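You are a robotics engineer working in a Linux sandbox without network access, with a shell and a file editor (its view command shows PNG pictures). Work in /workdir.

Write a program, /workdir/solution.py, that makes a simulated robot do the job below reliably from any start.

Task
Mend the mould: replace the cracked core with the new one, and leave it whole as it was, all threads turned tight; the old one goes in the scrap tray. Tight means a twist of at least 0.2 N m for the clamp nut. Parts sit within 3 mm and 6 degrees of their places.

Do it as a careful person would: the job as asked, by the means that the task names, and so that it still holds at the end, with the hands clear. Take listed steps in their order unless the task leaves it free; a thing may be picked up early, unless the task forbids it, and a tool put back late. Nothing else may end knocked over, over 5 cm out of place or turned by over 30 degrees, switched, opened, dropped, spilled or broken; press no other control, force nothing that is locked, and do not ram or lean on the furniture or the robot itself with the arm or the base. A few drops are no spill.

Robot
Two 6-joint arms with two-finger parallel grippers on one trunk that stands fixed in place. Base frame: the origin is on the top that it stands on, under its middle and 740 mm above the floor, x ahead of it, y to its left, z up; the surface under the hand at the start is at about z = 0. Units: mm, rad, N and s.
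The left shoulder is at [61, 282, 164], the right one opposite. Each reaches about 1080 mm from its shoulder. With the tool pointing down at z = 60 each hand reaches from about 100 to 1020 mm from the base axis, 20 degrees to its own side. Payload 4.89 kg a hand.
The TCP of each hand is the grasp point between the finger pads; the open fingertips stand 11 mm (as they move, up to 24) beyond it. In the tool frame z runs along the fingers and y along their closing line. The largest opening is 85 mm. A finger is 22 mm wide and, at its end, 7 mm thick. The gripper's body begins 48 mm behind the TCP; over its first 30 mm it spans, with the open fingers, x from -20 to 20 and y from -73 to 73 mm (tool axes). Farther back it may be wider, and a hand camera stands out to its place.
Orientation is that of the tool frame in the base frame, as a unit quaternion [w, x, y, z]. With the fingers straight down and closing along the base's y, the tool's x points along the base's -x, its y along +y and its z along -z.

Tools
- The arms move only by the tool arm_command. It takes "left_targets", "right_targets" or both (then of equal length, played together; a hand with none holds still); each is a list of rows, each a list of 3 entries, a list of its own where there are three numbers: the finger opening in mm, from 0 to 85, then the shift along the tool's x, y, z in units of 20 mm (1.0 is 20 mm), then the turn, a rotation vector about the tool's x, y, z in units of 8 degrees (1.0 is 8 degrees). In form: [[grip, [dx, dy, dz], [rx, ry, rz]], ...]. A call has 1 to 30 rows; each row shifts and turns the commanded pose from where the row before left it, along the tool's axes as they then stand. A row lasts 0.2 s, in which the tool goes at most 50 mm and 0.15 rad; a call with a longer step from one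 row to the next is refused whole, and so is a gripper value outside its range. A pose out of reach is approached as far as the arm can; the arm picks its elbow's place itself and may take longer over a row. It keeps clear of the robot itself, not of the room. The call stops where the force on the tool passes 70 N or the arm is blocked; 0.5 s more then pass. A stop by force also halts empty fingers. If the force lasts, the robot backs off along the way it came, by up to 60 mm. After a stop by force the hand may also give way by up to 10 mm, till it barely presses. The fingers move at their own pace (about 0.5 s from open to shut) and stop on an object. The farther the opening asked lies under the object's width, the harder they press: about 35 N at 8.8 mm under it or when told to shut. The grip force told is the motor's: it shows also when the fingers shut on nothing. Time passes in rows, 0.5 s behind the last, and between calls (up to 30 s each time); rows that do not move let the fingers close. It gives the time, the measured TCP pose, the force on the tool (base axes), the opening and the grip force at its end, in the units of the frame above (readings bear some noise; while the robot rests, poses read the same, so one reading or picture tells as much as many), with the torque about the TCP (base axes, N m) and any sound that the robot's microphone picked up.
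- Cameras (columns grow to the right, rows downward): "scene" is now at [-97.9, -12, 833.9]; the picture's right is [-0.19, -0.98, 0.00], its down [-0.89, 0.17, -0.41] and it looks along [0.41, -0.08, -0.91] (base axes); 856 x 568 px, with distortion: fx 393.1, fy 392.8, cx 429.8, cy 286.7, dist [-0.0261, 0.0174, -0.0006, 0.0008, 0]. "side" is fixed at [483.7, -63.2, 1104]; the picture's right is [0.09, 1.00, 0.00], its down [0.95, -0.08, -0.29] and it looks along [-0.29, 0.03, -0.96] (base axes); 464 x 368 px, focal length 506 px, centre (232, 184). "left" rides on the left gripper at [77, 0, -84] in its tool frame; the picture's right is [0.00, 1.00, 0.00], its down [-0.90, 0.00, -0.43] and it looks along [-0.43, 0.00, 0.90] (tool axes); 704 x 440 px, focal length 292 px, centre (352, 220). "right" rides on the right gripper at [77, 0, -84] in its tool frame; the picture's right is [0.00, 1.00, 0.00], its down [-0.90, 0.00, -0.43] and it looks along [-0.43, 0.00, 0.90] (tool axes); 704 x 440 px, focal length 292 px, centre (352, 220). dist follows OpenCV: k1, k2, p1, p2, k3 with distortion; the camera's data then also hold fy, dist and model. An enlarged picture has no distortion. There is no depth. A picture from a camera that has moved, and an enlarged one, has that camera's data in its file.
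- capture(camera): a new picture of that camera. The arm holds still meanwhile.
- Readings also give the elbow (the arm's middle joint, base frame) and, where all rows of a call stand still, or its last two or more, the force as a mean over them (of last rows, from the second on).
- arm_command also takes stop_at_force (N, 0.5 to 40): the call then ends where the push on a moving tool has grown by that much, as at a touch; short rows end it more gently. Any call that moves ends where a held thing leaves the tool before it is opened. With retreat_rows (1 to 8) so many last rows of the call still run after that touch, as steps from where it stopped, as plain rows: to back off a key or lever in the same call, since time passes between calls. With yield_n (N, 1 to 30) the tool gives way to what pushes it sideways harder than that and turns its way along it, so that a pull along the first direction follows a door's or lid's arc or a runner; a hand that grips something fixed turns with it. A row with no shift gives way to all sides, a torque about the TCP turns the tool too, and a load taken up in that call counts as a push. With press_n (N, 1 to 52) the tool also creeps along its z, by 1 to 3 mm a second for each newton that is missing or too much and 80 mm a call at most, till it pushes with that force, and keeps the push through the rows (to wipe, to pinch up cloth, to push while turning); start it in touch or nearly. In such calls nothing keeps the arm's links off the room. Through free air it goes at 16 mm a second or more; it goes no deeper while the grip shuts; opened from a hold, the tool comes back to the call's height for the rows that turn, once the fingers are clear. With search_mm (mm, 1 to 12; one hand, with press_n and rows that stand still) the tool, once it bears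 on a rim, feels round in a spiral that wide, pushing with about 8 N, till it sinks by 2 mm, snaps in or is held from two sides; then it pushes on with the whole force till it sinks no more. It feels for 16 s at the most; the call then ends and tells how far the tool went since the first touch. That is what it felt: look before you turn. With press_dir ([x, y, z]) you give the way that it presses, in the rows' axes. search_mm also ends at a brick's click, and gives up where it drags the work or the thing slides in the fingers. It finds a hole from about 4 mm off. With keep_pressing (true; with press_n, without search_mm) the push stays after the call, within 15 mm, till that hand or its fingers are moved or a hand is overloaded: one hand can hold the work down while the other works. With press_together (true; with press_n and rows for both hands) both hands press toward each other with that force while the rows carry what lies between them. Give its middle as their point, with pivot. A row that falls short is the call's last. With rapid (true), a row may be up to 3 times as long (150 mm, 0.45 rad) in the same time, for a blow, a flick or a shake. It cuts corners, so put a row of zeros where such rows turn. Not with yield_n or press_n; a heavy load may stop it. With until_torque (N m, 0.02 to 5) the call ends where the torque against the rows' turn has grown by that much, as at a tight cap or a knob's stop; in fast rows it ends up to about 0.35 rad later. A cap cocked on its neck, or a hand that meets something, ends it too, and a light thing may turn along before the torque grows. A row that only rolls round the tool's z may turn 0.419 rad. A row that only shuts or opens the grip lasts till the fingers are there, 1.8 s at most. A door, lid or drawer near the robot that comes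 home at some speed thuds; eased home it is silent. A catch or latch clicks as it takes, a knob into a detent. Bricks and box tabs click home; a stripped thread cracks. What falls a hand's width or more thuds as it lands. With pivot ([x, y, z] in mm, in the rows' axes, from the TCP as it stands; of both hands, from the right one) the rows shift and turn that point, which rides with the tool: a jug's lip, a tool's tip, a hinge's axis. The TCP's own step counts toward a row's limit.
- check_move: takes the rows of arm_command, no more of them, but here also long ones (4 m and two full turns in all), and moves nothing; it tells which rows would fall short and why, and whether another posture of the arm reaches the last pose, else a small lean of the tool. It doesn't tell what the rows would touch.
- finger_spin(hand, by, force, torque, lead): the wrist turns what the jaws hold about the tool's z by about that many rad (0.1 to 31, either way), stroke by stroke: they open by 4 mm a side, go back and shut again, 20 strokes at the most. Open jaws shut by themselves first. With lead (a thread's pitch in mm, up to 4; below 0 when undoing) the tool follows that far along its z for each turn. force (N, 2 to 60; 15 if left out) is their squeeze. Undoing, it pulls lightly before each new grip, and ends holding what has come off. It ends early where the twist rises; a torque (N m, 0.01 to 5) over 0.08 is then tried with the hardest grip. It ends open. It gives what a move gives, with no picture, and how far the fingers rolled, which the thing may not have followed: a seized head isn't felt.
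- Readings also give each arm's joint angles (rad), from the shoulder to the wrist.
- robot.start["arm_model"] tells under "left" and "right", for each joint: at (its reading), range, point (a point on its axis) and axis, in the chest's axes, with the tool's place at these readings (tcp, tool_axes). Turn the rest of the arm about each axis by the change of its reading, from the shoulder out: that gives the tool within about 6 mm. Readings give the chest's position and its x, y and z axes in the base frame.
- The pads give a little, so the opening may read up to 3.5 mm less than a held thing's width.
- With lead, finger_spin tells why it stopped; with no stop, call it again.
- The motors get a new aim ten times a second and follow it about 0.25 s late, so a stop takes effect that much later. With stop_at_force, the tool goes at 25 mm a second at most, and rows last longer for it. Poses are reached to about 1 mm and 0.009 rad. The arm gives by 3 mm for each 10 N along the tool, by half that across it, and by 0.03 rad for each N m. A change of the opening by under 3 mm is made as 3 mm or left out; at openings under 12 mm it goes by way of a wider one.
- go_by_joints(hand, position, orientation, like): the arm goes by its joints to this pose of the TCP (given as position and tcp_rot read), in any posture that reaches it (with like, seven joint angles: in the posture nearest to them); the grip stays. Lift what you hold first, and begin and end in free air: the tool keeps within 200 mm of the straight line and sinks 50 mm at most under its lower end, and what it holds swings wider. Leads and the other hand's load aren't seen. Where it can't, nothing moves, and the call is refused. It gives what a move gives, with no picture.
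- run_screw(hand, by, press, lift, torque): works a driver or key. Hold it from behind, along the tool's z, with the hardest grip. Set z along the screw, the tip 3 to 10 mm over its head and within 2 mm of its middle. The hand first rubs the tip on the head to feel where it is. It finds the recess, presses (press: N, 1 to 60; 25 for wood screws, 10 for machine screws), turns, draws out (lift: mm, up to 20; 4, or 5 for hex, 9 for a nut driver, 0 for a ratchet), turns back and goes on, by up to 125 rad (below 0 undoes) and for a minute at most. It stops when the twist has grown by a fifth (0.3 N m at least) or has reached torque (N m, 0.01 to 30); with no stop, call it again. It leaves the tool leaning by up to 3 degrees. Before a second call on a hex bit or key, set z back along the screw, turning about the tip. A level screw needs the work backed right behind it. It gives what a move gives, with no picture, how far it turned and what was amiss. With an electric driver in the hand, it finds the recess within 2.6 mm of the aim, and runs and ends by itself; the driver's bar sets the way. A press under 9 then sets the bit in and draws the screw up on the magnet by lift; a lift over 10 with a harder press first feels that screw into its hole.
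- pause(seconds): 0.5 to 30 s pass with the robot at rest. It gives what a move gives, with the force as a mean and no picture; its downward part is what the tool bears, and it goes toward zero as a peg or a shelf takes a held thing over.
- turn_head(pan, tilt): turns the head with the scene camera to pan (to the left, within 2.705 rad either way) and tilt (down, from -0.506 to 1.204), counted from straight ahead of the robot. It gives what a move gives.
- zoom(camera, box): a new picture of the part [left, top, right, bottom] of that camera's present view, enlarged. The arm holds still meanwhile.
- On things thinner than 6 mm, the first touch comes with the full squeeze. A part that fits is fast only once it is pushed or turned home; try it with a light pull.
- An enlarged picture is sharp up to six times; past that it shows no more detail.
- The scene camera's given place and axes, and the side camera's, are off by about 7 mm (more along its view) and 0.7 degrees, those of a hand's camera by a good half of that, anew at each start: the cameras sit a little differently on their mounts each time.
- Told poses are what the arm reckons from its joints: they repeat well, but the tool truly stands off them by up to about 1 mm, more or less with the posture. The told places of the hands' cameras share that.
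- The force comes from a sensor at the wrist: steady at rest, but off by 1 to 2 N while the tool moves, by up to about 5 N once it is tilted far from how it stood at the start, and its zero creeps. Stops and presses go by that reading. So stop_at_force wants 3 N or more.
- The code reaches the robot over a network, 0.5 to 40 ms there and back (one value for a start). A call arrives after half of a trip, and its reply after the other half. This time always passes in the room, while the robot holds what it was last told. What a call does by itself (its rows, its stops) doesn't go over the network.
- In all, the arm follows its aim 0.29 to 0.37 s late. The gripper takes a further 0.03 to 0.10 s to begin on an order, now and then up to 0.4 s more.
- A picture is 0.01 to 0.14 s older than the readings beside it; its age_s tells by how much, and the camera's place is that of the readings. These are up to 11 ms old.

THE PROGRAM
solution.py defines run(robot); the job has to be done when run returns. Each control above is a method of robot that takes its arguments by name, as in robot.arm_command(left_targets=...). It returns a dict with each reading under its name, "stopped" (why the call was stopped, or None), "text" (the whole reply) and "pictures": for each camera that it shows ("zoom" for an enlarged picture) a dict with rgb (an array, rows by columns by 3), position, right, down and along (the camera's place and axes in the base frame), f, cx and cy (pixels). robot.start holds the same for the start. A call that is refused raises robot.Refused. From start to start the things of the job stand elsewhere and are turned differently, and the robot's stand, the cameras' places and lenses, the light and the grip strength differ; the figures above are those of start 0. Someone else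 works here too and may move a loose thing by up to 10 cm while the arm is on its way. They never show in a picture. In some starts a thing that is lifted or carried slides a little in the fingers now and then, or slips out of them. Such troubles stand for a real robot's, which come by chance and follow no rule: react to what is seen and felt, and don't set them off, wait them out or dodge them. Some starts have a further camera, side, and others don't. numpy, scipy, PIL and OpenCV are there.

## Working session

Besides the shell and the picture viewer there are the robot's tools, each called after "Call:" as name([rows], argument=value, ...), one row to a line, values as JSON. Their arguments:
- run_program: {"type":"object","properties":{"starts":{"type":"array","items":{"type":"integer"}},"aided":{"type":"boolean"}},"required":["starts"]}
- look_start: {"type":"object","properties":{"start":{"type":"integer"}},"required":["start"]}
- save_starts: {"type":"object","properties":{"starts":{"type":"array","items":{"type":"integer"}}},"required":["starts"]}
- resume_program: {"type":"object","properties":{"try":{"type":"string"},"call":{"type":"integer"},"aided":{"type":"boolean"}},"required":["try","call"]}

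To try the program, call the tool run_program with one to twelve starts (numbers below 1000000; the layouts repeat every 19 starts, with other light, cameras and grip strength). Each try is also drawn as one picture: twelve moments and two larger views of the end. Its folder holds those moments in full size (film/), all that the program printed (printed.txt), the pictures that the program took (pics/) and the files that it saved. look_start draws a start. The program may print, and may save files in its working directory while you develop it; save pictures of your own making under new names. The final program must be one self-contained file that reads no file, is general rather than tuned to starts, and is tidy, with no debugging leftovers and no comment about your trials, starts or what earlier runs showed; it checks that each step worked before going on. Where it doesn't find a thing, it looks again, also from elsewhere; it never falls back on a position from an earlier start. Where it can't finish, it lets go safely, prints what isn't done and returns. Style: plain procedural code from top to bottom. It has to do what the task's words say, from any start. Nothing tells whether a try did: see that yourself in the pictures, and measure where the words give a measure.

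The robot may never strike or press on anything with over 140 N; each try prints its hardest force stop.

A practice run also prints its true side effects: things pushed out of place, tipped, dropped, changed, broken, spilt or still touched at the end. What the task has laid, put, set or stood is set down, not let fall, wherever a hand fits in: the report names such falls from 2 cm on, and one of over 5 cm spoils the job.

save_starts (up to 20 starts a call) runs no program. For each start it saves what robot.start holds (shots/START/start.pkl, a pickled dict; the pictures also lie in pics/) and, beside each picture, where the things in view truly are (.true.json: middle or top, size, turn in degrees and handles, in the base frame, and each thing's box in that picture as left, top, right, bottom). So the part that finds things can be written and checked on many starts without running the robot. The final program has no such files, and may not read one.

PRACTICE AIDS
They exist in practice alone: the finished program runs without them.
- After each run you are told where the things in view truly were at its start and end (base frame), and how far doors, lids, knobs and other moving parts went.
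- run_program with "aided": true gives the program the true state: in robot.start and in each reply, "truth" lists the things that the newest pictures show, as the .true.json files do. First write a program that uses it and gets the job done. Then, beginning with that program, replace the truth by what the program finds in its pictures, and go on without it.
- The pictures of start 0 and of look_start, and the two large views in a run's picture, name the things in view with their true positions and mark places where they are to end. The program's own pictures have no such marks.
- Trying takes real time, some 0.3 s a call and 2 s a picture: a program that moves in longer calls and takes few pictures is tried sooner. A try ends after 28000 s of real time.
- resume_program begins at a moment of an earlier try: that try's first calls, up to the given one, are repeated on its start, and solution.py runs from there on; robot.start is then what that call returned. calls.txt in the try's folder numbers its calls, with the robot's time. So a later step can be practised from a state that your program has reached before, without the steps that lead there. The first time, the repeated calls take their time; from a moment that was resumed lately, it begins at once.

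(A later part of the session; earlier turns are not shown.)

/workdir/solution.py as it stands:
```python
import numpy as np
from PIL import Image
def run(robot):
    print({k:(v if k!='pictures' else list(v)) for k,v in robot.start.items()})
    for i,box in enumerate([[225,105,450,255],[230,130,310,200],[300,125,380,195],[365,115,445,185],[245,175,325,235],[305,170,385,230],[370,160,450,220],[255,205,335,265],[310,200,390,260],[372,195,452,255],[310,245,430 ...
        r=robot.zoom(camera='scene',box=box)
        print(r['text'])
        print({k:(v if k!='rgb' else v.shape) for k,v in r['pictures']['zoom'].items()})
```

View /workdir/pics/leaf0.png

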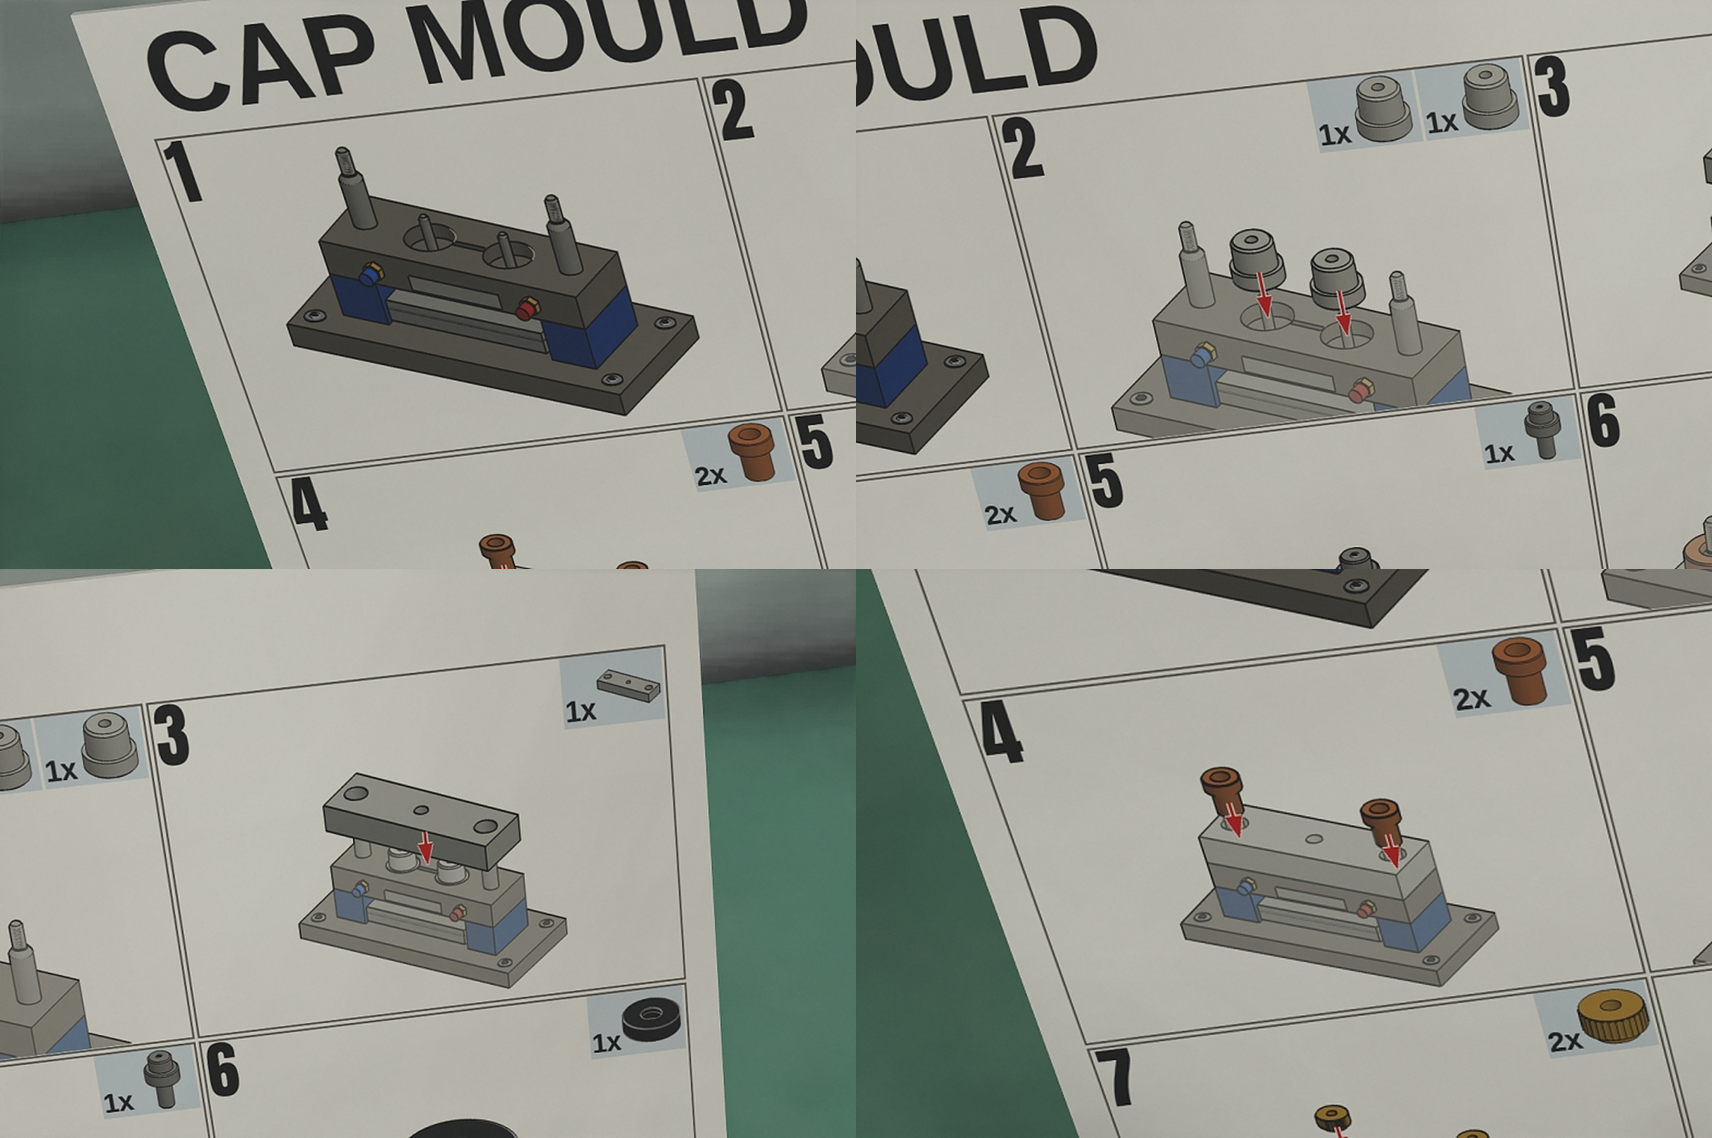

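View /workdir/pics/leaf1.png

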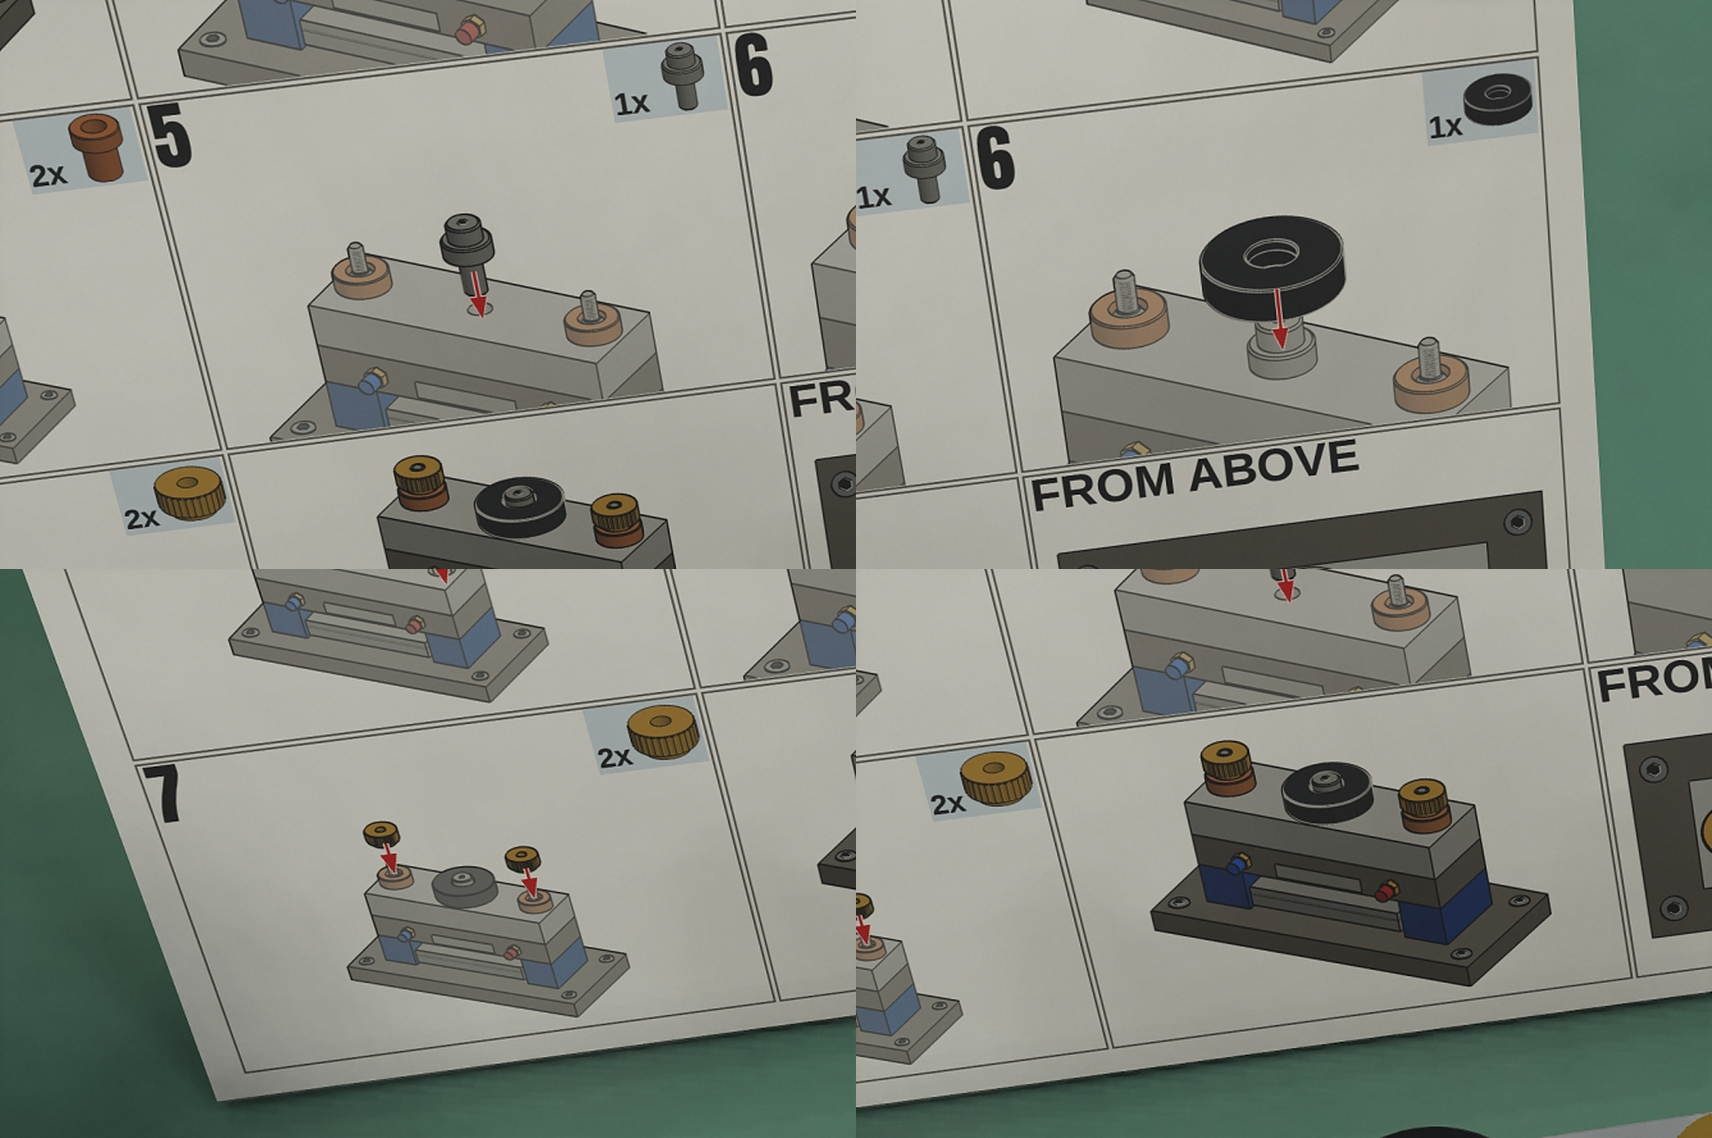

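```bash
cd /workdir; python3 -c "
import pickle
from PIL import Image
for n,g in enumerate([range(1,10),range(10,19)]):
    W=Image.new('RGB',(642*3,426*3))
    for k,s in enumerate(g):
        d=pickle.load(open(f'shots/{s}/start.pkl','rb'))
        W.paste(Image.fromarray(d['pictures']['scene']['rgb']).resize((642,426),Image.LANCZOS),((k%3)*642,(k//3)*426))
    W.save(f'pics/sc{n}.png')
"
```

```text
(no output)
```

View /workdir/pics/sc0.png

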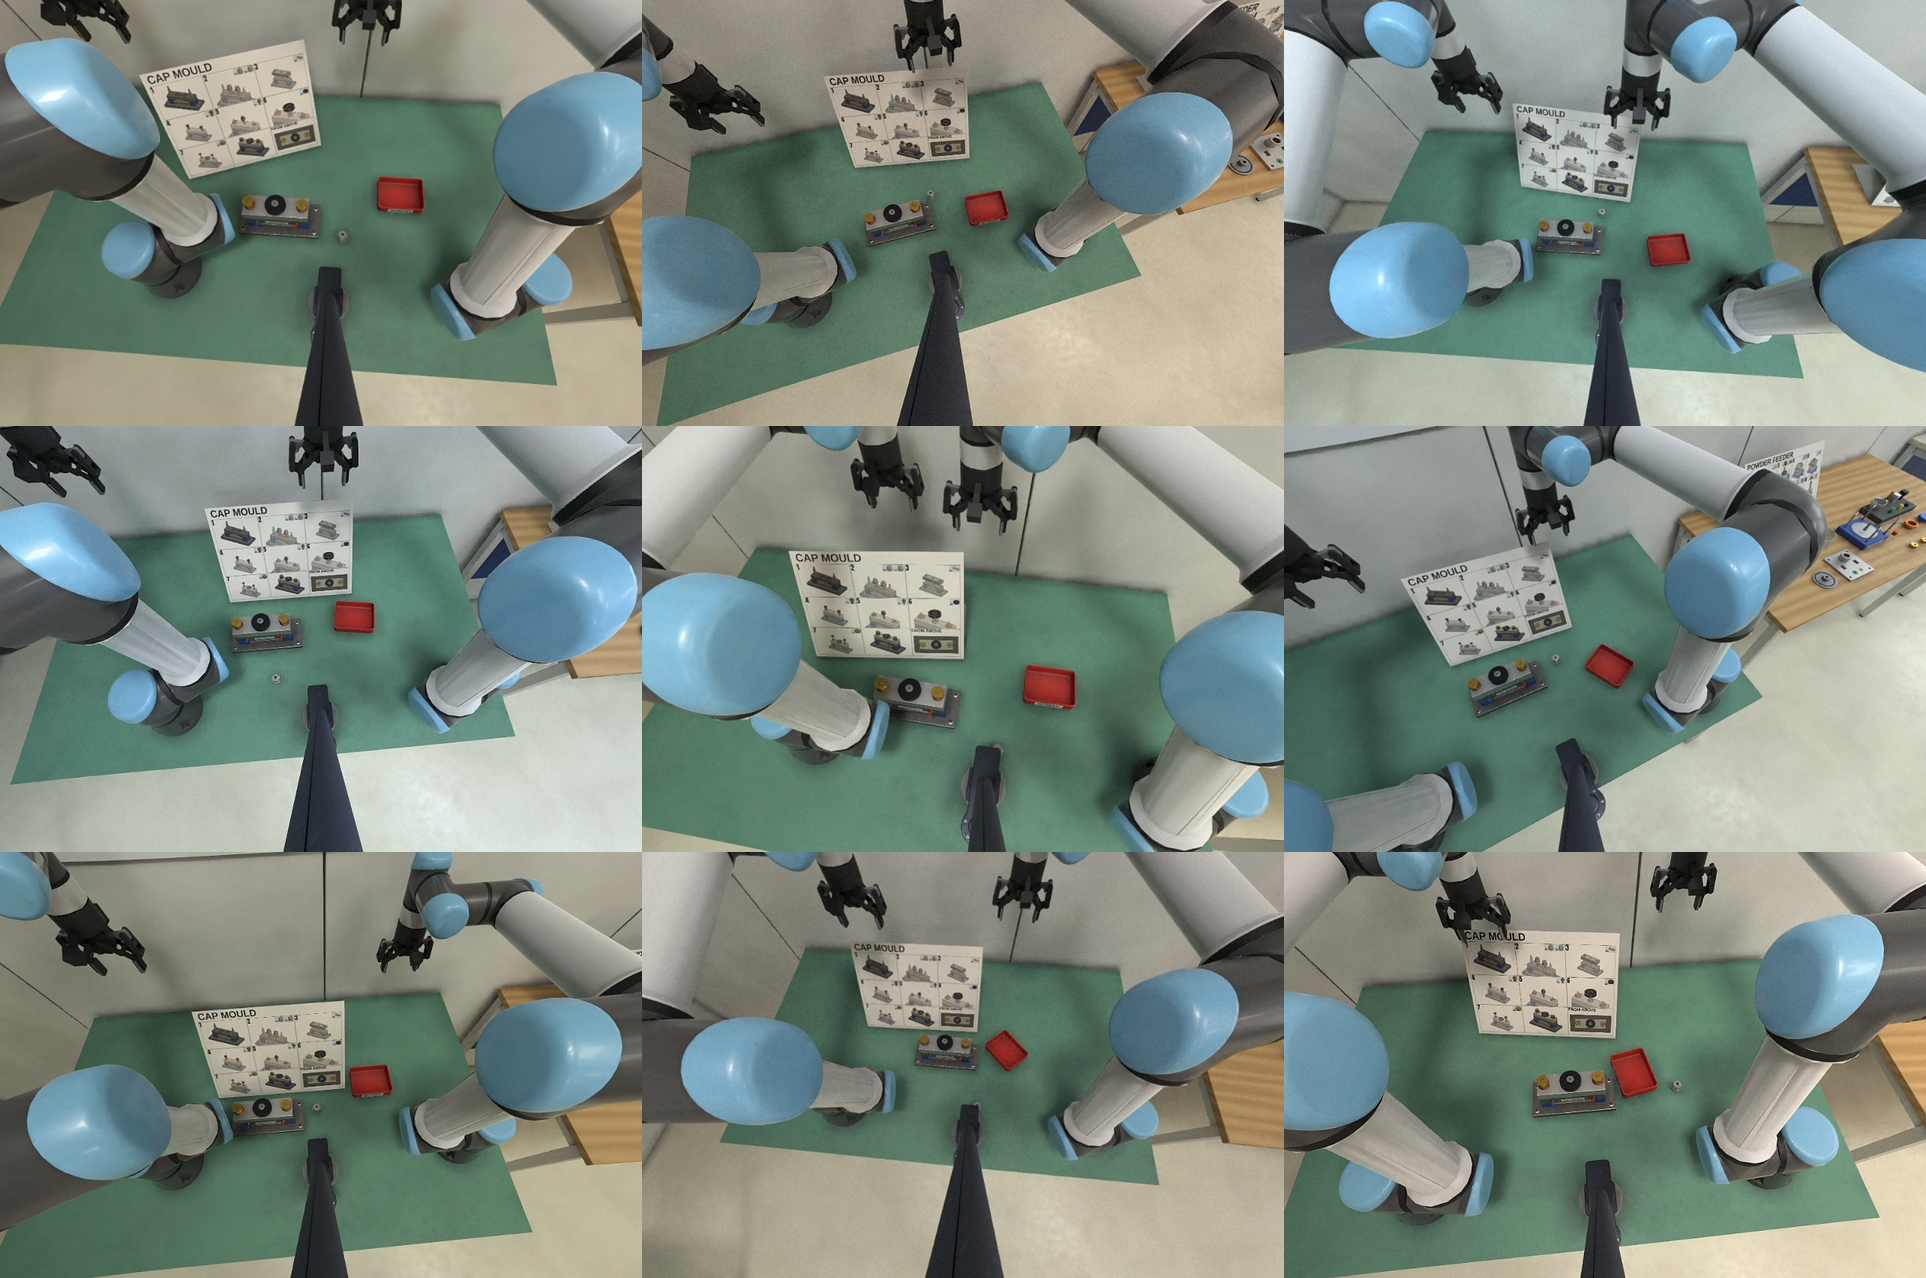

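View /workdir/pics/sc1.png

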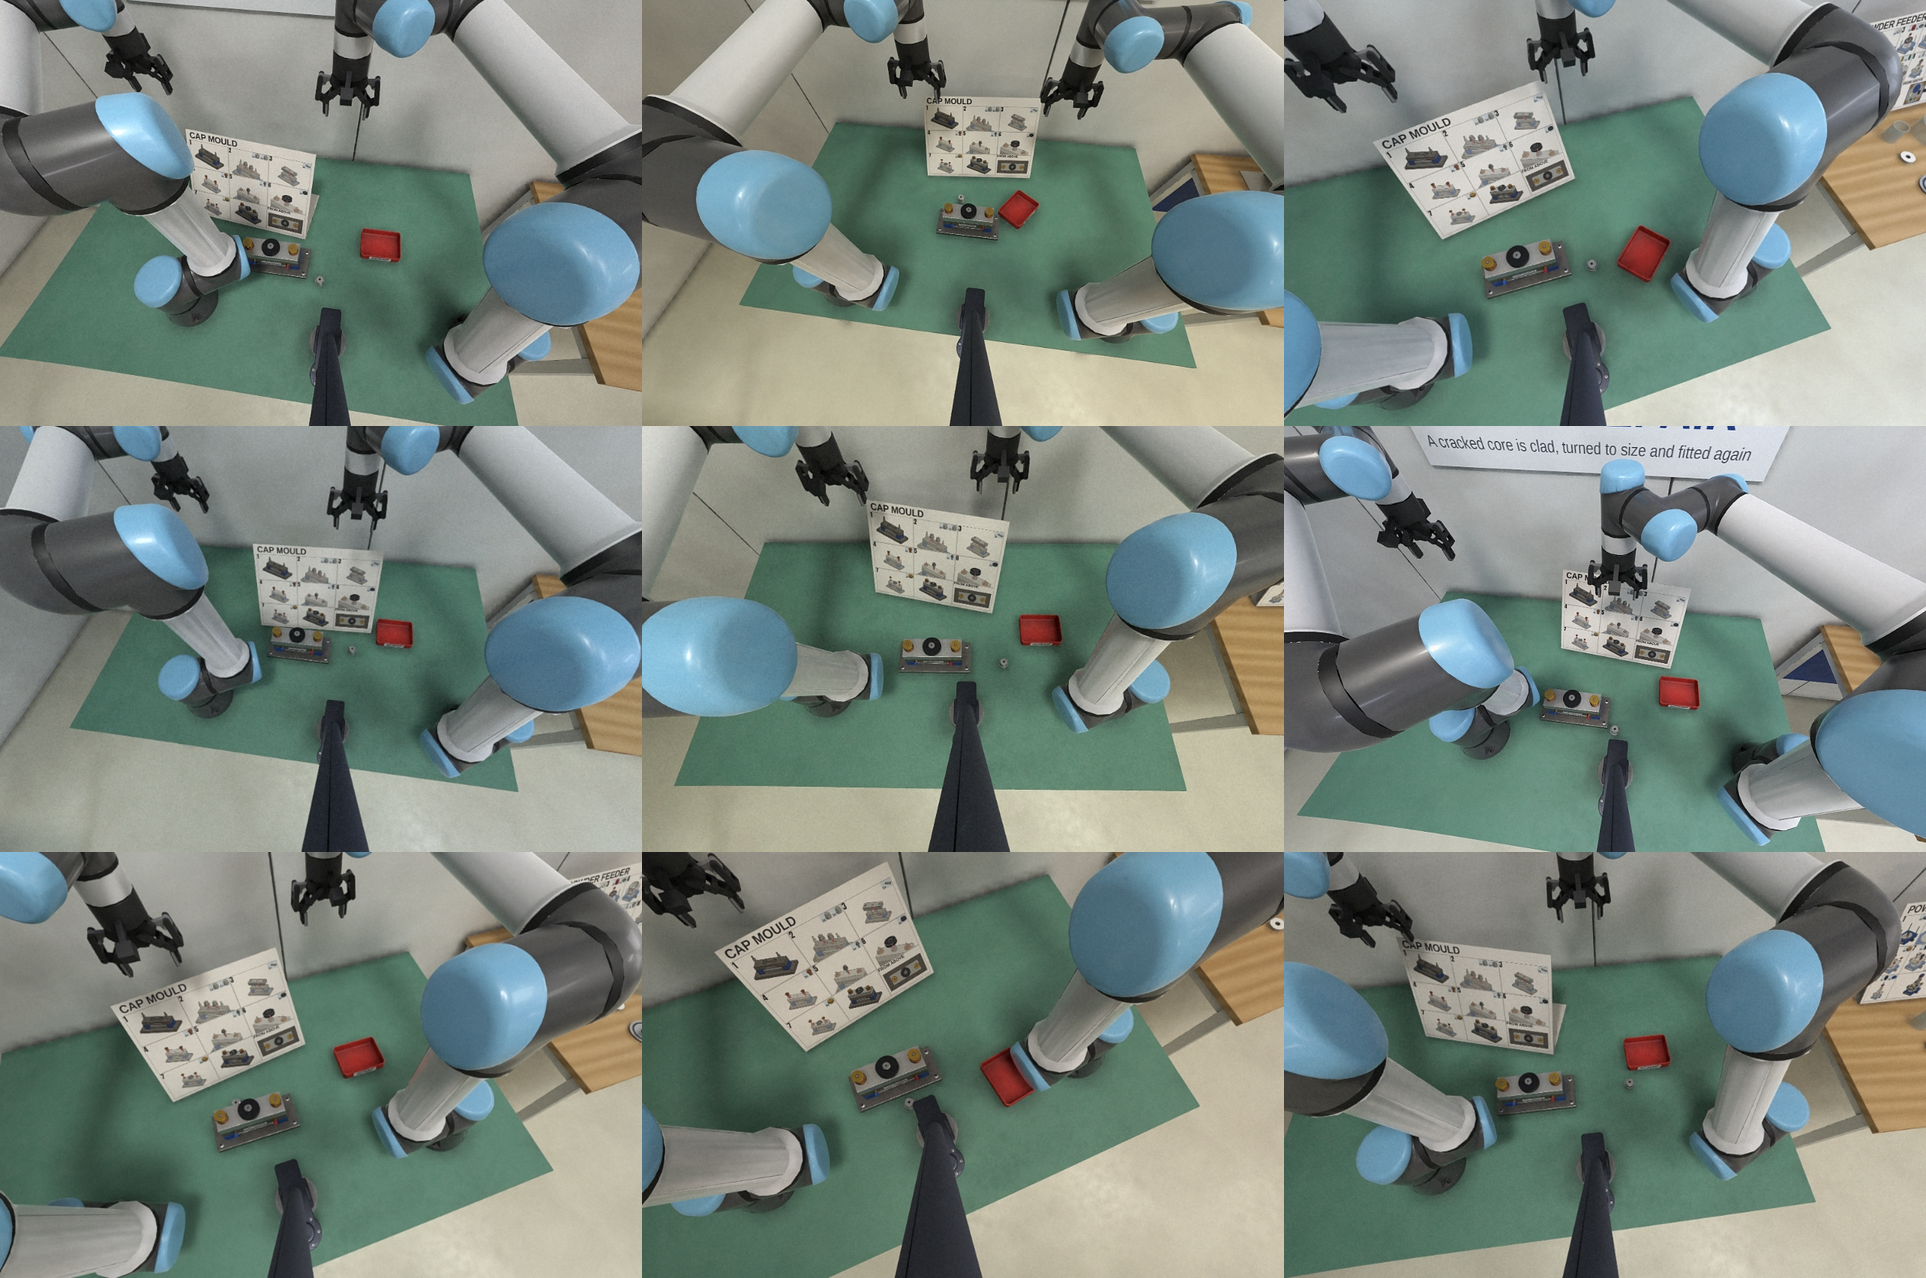

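```bash
mkdir -p /workdir/dev; cd /workdir/dev; cat > lib0.py <<'EOF'
import numpy as np, pickle
from scipy.spatial.transform import Rotation as Rot
np.set_printoptions(precision=2, suppress=True, linewidth=160)
S={}
def upd(r):
    S['r']=r
    return r
def pose(h,r=None):
    r=r or S['r']
    q=r[h+'_tcp_rot']
    return np.array(r[h+'_position'],float), Rot.from_quat([q[1],q[2],q[3],q[0]]).as_matrix()
def down(yaw,tilt=0):
    return Rot.from_euler('z',yaw,degrees=True).as_matrix()@np.diag([-1.,1,-1])@Rot.from_euler('y',tilt,degrees=True).as_matrix()
def rows_to(p0,R0,p,R,g,step=40,astep=0.13):
    rv=Rot.from_matrix(R0.T@R).as_rotvec()
    n=max(1,int(np.ceil(max(np.linalg.norm(p-p0)/step,np.linalg.norm(rv)/astep))))
    rows=[];Rc=R0
    for i in range(n):
        rows.append([float(g),(Rc.T@(p-p0)/n/20).tolist(),(np.degrees(rv)/n/8).tolist()])
        Rc=Rc@Rot.from_rotvec(rv/n).as_matrix()
    return rows
def show(h,tag=''):
    r=S['r'];p,R=pose(h)
    e=Rot.from_matrix(R@np.diag([-1.,1,-1])).as_euler('xyz',degrees=True)
    print(f"{tag} t={r['t']} p={p} e={e} F={r[h+'_wrist_force']} T={r[h+'_torque']} open={r[h+'_opening']} gf={r[h+'_grip_force']} stop={r['stopped']}")
def move(robot,h,p,R=None,g=None,step=40,astep=0.13,hold=0,**kw):
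    p0,R0=pose(h)
    if R is None:R=R0
    if g is None:g=S.get('g'+h,85)
    S['g'+h]=g
    rows=rows_to(p0,R0,np.array(p,float),R,g,step,astep)+[[float(g),[0,0,0],[0,0,0]]]*hold
    for i in range(0,len(rows),30):
        r=upd(robot.arm_command(**{h+'_targets':rows[i:i+30]},**kw))
        if r['stopped']:break
    show(h,'move')
    return r
def grip(robot,h,g,n=1):
    S['g'+h]=g
    r=upd(robot.arm_command(**{h+'_targets':[[float(g),[0,0,0],[0,0,0]]]*n}))
    show(h,'grip')
    return r
def truth(name,r=None):
    r=r or S['r']
    return [t for t in r['truth'] if t['name']==name and 'centre' in t]
def extra(r):
    keys=('t:','left_','right_','chest ','head pan')
    print('   >>',' | '.join(l for l in r['text'].split('\n') if not l.startswith(keys)))
EOF
cat > e1.py <<'EOF'
def run(robot):
    upd(robot.start)
    c=np.array(truth('cavity plate')[0]['centre'])
    h='right'
    r=move(robot,h,[c[0]+20,c[1]-100,355],down(0))
    print(r['text']); print(r.keys(), list(r['pictures']))
    r=move(robot,h,[c[0],c[1],200],down(0))
    r=robot.capture(camera='right'); print(r['text'], r.keys())
    print({k:v for k,v in r['pictures']['right'].items() if k!='rgb'})
    robot.capture(camera='scene');robot.capture(camera='side')
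    for y in (90,180):
        move(robot,h,[c[0],c[1],200],down(y))
        print(S['r']['right_joint angles'])
        robot.capture(camera='right')
    move(robot,h,[c[0],c[1],280],down(180,-40))
    robot.capture(camera='right')
    move(robot,h,[c[0],c[1],280],down(90))
    move(robot,h,[c[0],c[1],200],down(0))
    move(robot,h,[c[0],c[1],200],down(-90))
    print(S['r']['right_joint angles'])
    robot.capture(camera='right')
    move(robot,'left',[450,350,300],down(-90,-60))
    robot.capture(camera='left')
EOF
cat lib0.py e1.py > ../solution.py
```

```text
(no output)
```

Call:
run_program(starts=[0], aided=true)

```text
start 0: the program ran to its end; ended at 26 s after 17 calls; force stops 0; side effects: none; picture: runs/003_start0/film.png
truly, at the start (base frame, mm): new core middle [175.0, 134.0, 13.0], turned -77.0 degrees; cavity plate middle [275.0, 50.0, 83.0], turned -90.0 degrees; sprue bush middle [275.0, 50.0, 94.0], turned -90.0 degrees; locating ring middle [275.0, 50.0, 104.0], turned -90.0 degrees; guide bush middle [275.0, 118.0, 89.0], turned -90.0 degrees; guide bush middle [275.0, -18.0, 89.0], turned -90.0 degrees; clamp nut middle [275.0, 118.0, 114.0], turned -90.0 degrees; clamp nut middle [275.0, -18.0, 114.0], turned -90.0 degrees; scrap tray top [370.0, -290.0, 4.0], turned -90.0 degrees; leaflet middle [485.0, 64.0, 133.0], turned -91.0 degrees; scrap tray middle [370.0, -290.0, 16.0], turned -90.0 degrees
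truly, at the end (base frame, mm): new core middle [175.0, 134.0, 13.0], turned -77.0 degrees; cavity plate middle [275.0, 50.0, 83.0], turned -90.0 degrees; sprue bush middle [275.0, 50.0, 94.0], turned -90.0 degrees; locating ring middle [275.0, 50.0, 104.0], turned -90.0 degrees; guide bush middle [275.0, 118.0, 89.0], turned -90.0 degrees; guide bush middle [275.0, -18.0, 89.0], turned -90.0 degrees; clamp nut middle [275.0, 118.0, 114.0], turned -90.0 degrees; clamp nut middle [275.0, -18.0, 114.0], turned -90.0 degrees; scrap tray top [370.0, -290.0, 4.0], turned -90.0 degrees; leaflet middle [485.0, 64.0, 133.0], turned -91.0 degrees; scrap tray middle [370.0, -290.0, 16.0], turned -90.0 degrees
, -0.05, -0.01]
left_opening: 85.1
left_grip_force: 0.0
left_joint angles: [-0.007, 0.257, 0.0, 1.382, 1.639, 1.571, -0.007]
left_elbow: [168.1, 413.9, 575.0]
right_position: [294.7, -49.5, 355.3]
right_tcp_rot: [0.001, 0.0, 1.0, 0.0]
right_wrist_force: [0.4, 0.1, 0.2]
right_torque: [0.0, 0.06, -0.01]
right_opening: 85.1
right_grip_force: 0.0
right_joint angles: [0.696, -0.176, 0.0, 1.709, 1.534, 1.573, 0.696]
right_elbow: [-0.9, -462.1, 583.0]
right joints allow a turn about the tool's z of: [2.269, -3.665]
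chest position: [-0.1, 0.0, 164.1]
chest axes: [[1.0, 0.0, 0.0], [0.0, 1.0, 0.0], [0.0, 0.0, 1.0]]
head pan, tilt: [-0.19, 1.145]
dict_keys(['stopped', 'text', 't', 'left_position', 'left_tcp_rot', 'left_wrist_force', 'left_torque', 'left_opening', 'left_grip_force', 'left_joint angles', 'left_elbow', 'right_position', 'right_tcp_rot', 'right_wrist_force', 'right_torque', 'right_opening', 'right_grip_force', 'right_joint angles', 'right_elbow', "right joints allow a turn about the tool's z of", 'chest position', 'chest axes', 'head pan, tilt', 'truth', 'pictures']) []
move t=4.4 p=[274.5  49.8 199.4] e=[-0.23  0.    0.  ] F=[0.3, 0.1, 0.0] T=[0.0, 0.05, 0.0] open=85.1 gf=0.0 stop=None
taken dict_keys(['stopped', 'text', 'taken', 'truth', 'pictures'])
{'position': array([198.3,  50.2, 284.3]), 'right': array([-0.,  1., -0.]), 'down': array([0.9 , 0.  , 0.43]), 'along': array([ 0.43, -0.  , -0.9 ]), 'f': 292.3, 'cx': 352.0, 'cy': 220.0, 'age_s': 0.035}
move t=7.7 p=[275.3  49.6 199.4] e=[ 0.16 -0.   90.08] F=[0.6, 0.6, 0.1] T=[-0.09, 0.11, -0.02] open=85.1 gf=0.1 stop=None
[0.878, 0.082, 0.0, 1.869, 1.951, 1.569, -0.695]
move t=11.0 p=[275.2  49.7 199.7] e=[  -0.11    0.11 -179.89] F=[0.4, 0.5, 0.1] T=[-0.09, 0.07, -0.02] open=85.1 gf=0.0 stop=None
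[0.88, 0.08, 0.0, 1.873, 1.957, 1.571, -2.264]
move t=12.9 p=[275.3  50.5 280.6] e=[ -0.23 -39.73 179.96] F=[-1.4, -0.7, -0.1] T=[0.09, -0.12, -0.08] open=85.1 gf=0.0 stop=None
move t=16.2 p=[274.9  50.5 280.1] e=[ 0.16  0.   89.84] F=[0.6, 0.3, 0.2] T=[-0.05, 0.1, 0.0] open=85.1 gf=0.1 stop=None
move t=19.5 p=[275.   50.5 199.1] e=[-0.23  0.11  0.11] F=[0.3, 0.7, 0.3] T=[-0.09, 0.04, 0.0] open=85.1 gf=0.1 stop=None
move t=22.7 p=[275.   50.5 200.5] e=[  0.16   0.   -90.16] F=[0.5, -0.1, 0.0] T=[0.0, 0.05, 0.0] open=85.1 gf=0.1 stop=None
[0.881, 0.082, 0.0, 1.868, 1.951, 1.573, 2.454]
move t=26.4 p=[450.  349.8 301.3] e=[  0.54 -60.16 -90.13] F=[-1.5, -2.6, -2.6] T=[0.0, 0.07, 0.23] open=85.1 gf=0.2 stop=None
```

```bash
cd /workdir; ls runs/003_start0/pics; cat runs/003_start0/calls.txt | cut -c1-200; cat > dev/mont.py <<'EOF'
import sys
from PIL import Image
out=sys.argv[1];cols=int(sys.argv[2]);w=int(sys.argv[3]);fs=sys.argv[4:]
ims=[Image.open(f).convert('RGB') for f in fs]
ims=[i.resize((w,int(i.height*w/i.width)),Image.LANCZOS) for i in ims]
h=max(i.height for i in ims)
W=Image.new('RGB',(w*cols,h*((len(ims)+cols-1)//cols)))
for k,i in enumerate(ims):W.paste(i,((k%cols)*w,(k//cols)*h))
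W.save(out)
EOF
python3 dev/mont.py pics/m.png 2 704 $(ls runs/003_start0/pics/*.png | grep -v 000_)
```

```text
000_left.json
000_left.png
000_right.json
000_right.png
000_scene.json
000_scene.png
000_side.json
000_side.png
003_right.json
003_right.png
004_scene.json
004_scene.png
005_side.json
005_side.png
007_right.json
007_right.png
010_right.json
010_right.png
012_right.json
012_right.png
018_right.json
018_right.png
020_left.json
020_left.png
1 2.7 s arm_command
2 4.4 s arm_command
3 4.4 s capture
4 4.4 s capture
5 4.5 s capture
6 7.7 s arm_command
7 7.8 s capture
8 11.0 s arm_command
9 11.1 s capture
10 12.9 s arm_command
11 12.9 s capture
12 16.2 s arm_command
13 19.5 s arm_command
14 22.7 s arm_command
15 22.7 s capture
16 26.4 s arm_command
17 26.4 s capture
```

View /workdir/pics/m.png

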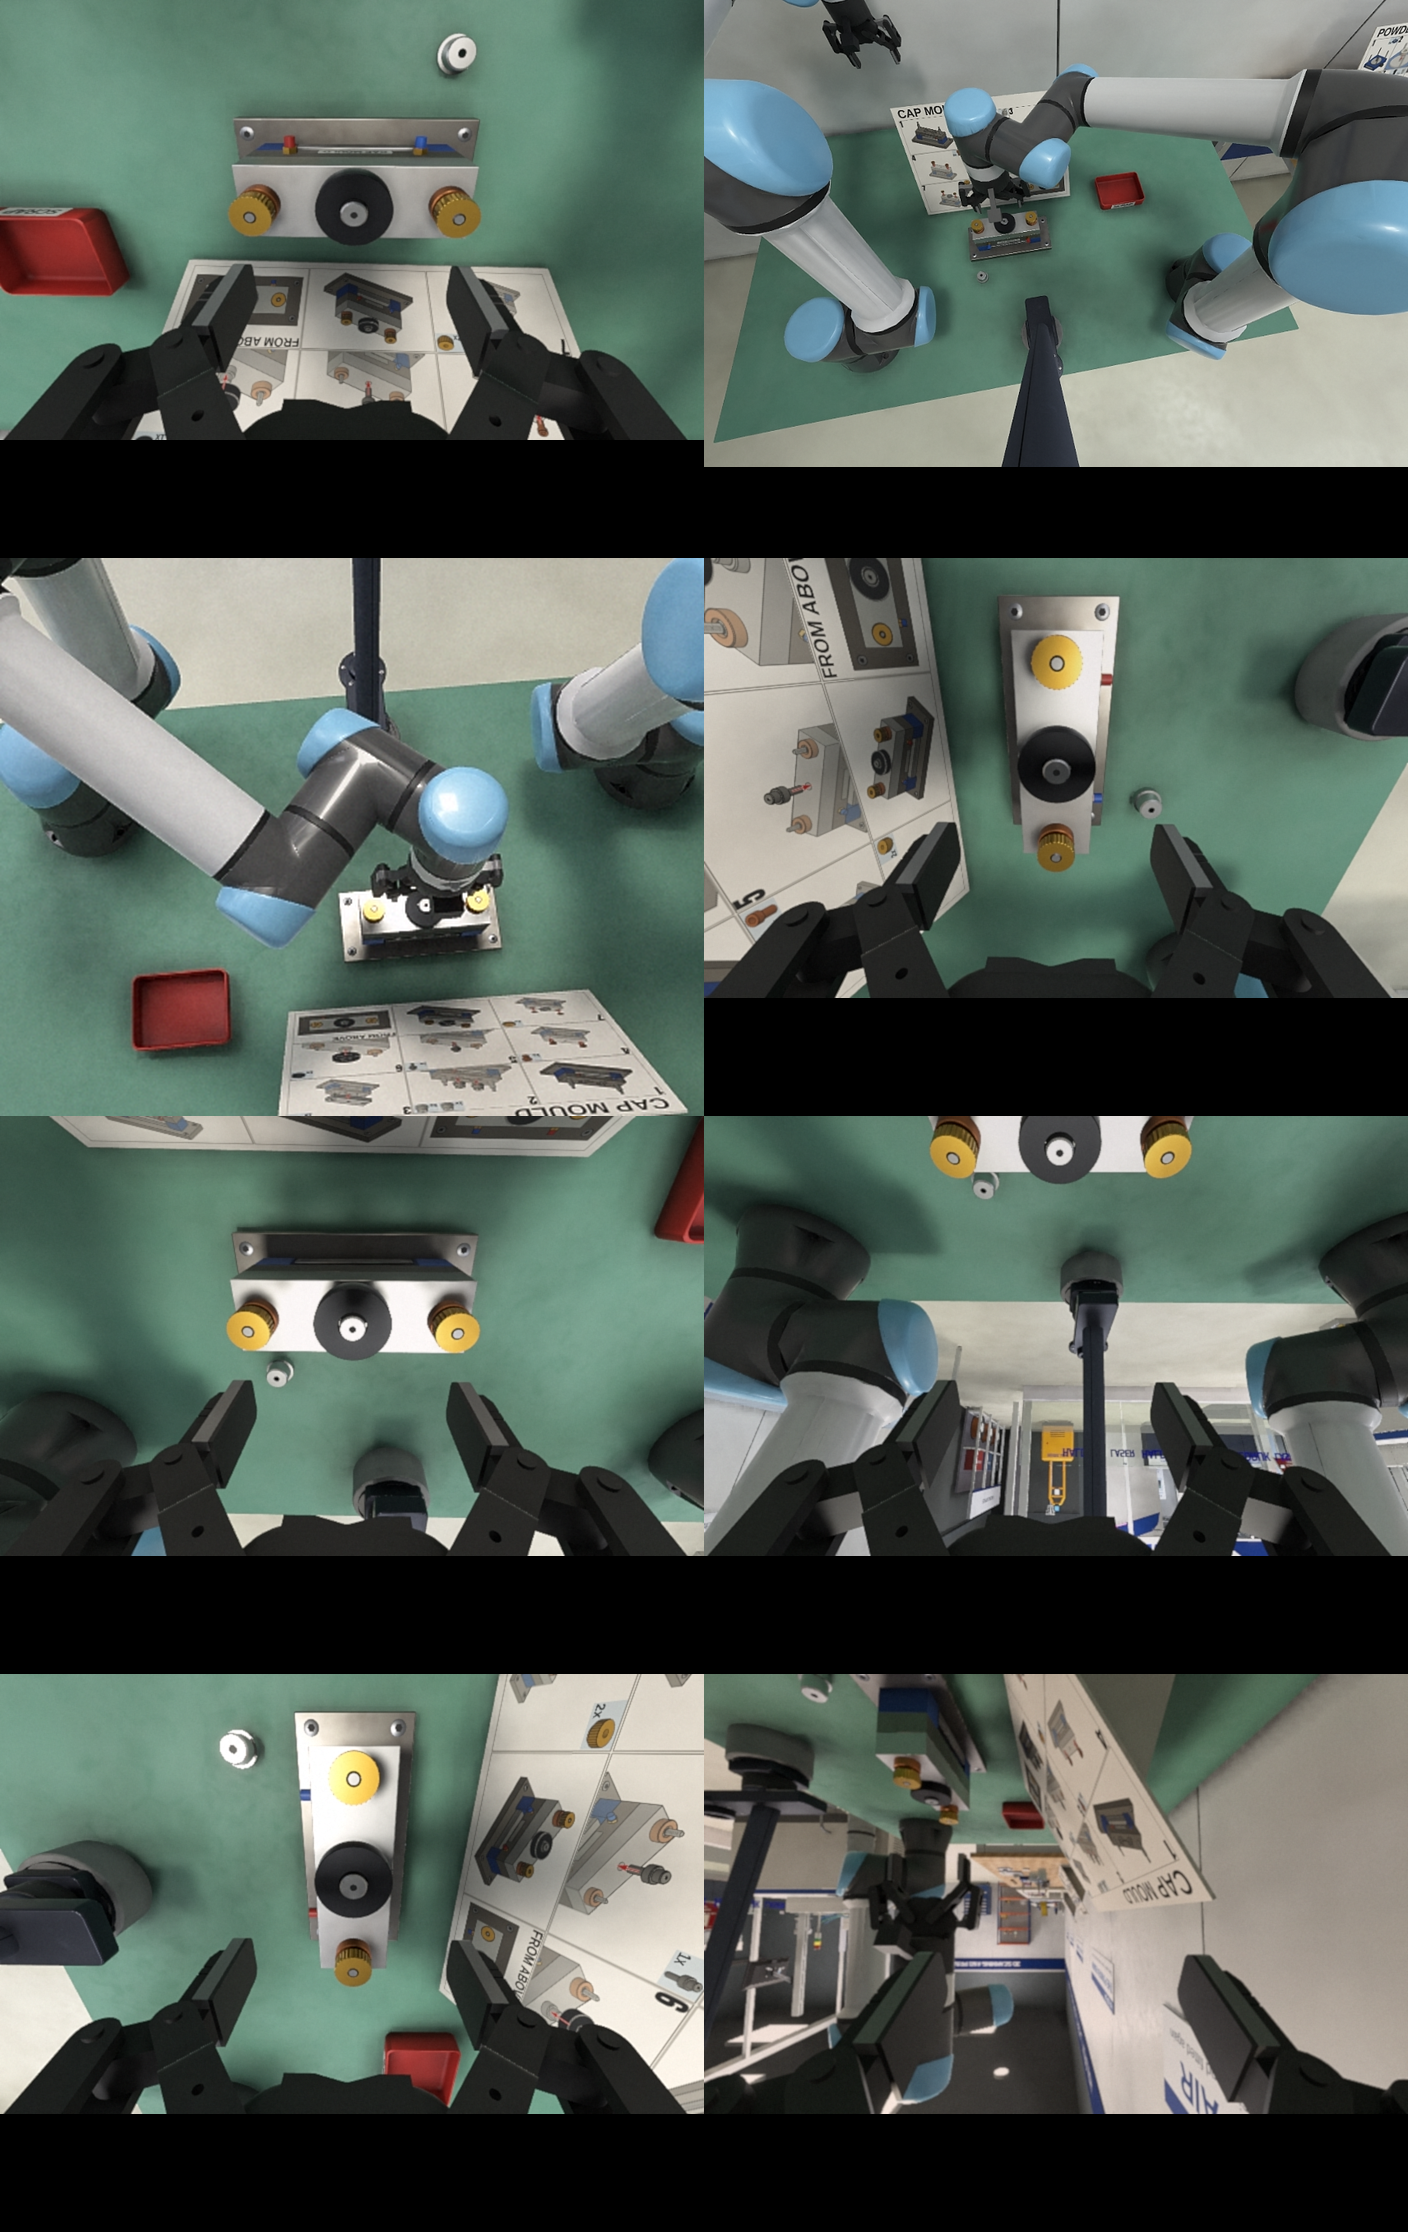

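View /workdir/runs/003_start0/film.png

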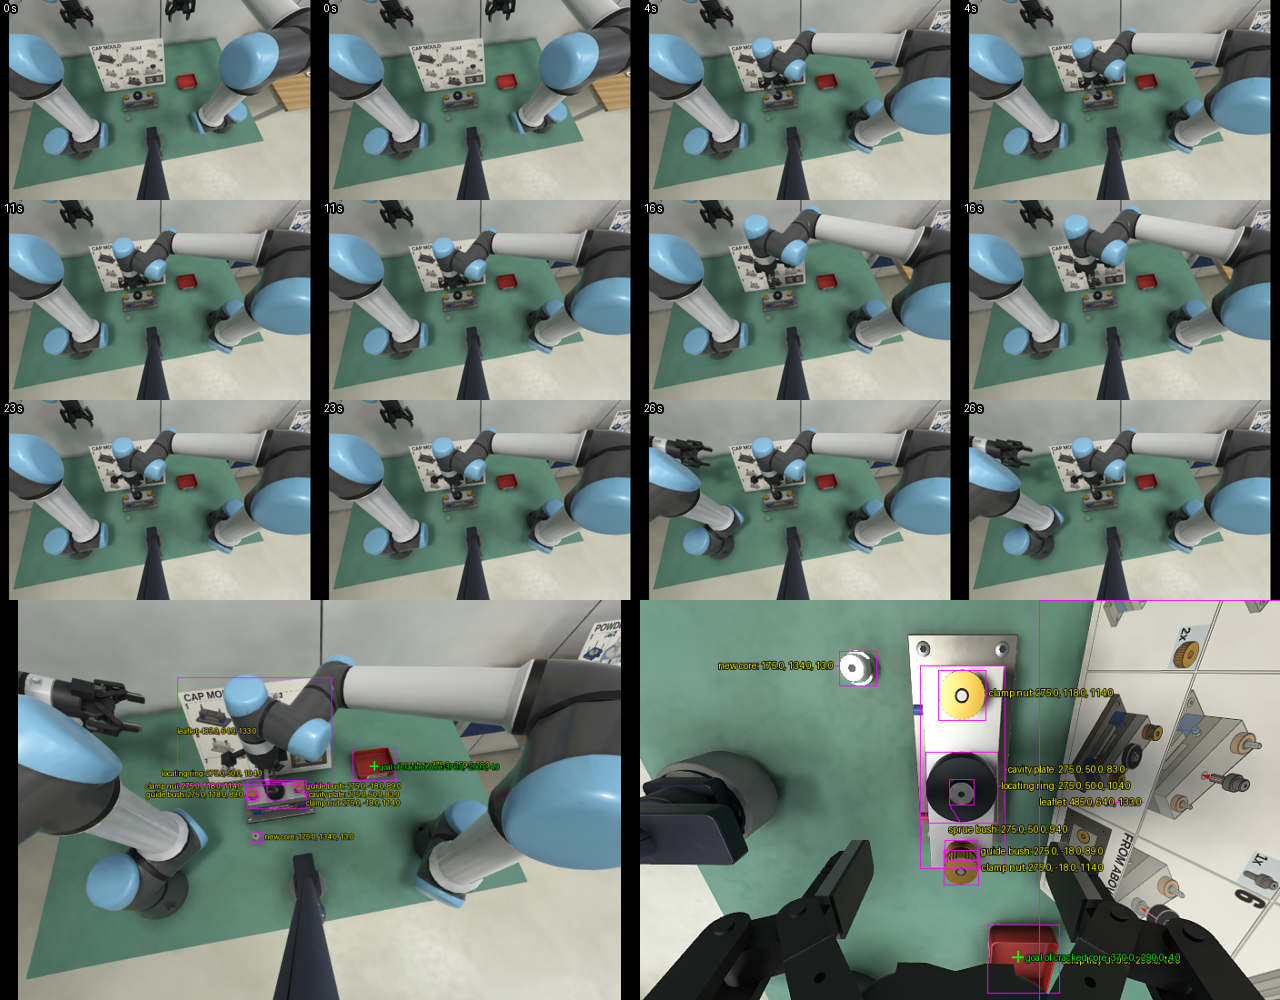

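```bash
cd /workdir/dev; cat > e2.py <<'EOF'
def tr(*names):
    for n in names:
        for t in truth(n): print('     truth',n,t['centre'],t['yaw'],t['tilt'],t['foot_top_z'])
def run(robot):
    upd(robot.start)
    c=np.array(truth('cavity plate')[0]['centre'])
    h='right'
    move(robot,h,[250,-150,355],down(0))
    for g in (85,56,40,28,10):
        move(robot,h,[250,-150,32],down(0),g,hold=3)
        move(robot,h,[250,-150,0],down(0),g,step=2,stop_at_force=4)
        extra(S['r'])
        upd(robot.pause(seconds=0.5));show(h,'pause')
    move(robot,h,[250,-150,200],down(90),45)
    for k,dy in enumerate((-68,68)):
        move(robot,h,[c[0],c[1]+dy,170],down(90),45)
        move(robot,h,[c[0],c[1]+dy,132],down(90),45,step=10,hold=2)
        robot.capture(camera='right')
        grip(robot,h,20,3)
        for i in range(4):
            r=upd(robot.finger_spin(hand=h,by=-31,force=30,lead=-1.25));extra(r);show(h,'spin')
            rr=robot.capture(camera='right')
            print([t for t in rr['truth'] if t['name']=='clamp nut'])
            if r[h+'_opening']<30:break
        p,R=pose(h)
        move(robot,h,p+[0,0,30],R,20,step=5)
        robot.capture(camera='right')
        move(robot,h,[250-80*k,-150,190],down(90))
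        move(robot,h,[250-80*k,-150,35],down(90))
        move(robot,h,[250-80*k,-150,15],down(90),step=2,stop_at_force=4)
        grip(robot,h,45,2)
        move(robot,h,[250-80*k,-150,190],down(90))
EOF
cat lib0.py e2.py > ../solution.py
```

```text
(no output)
```

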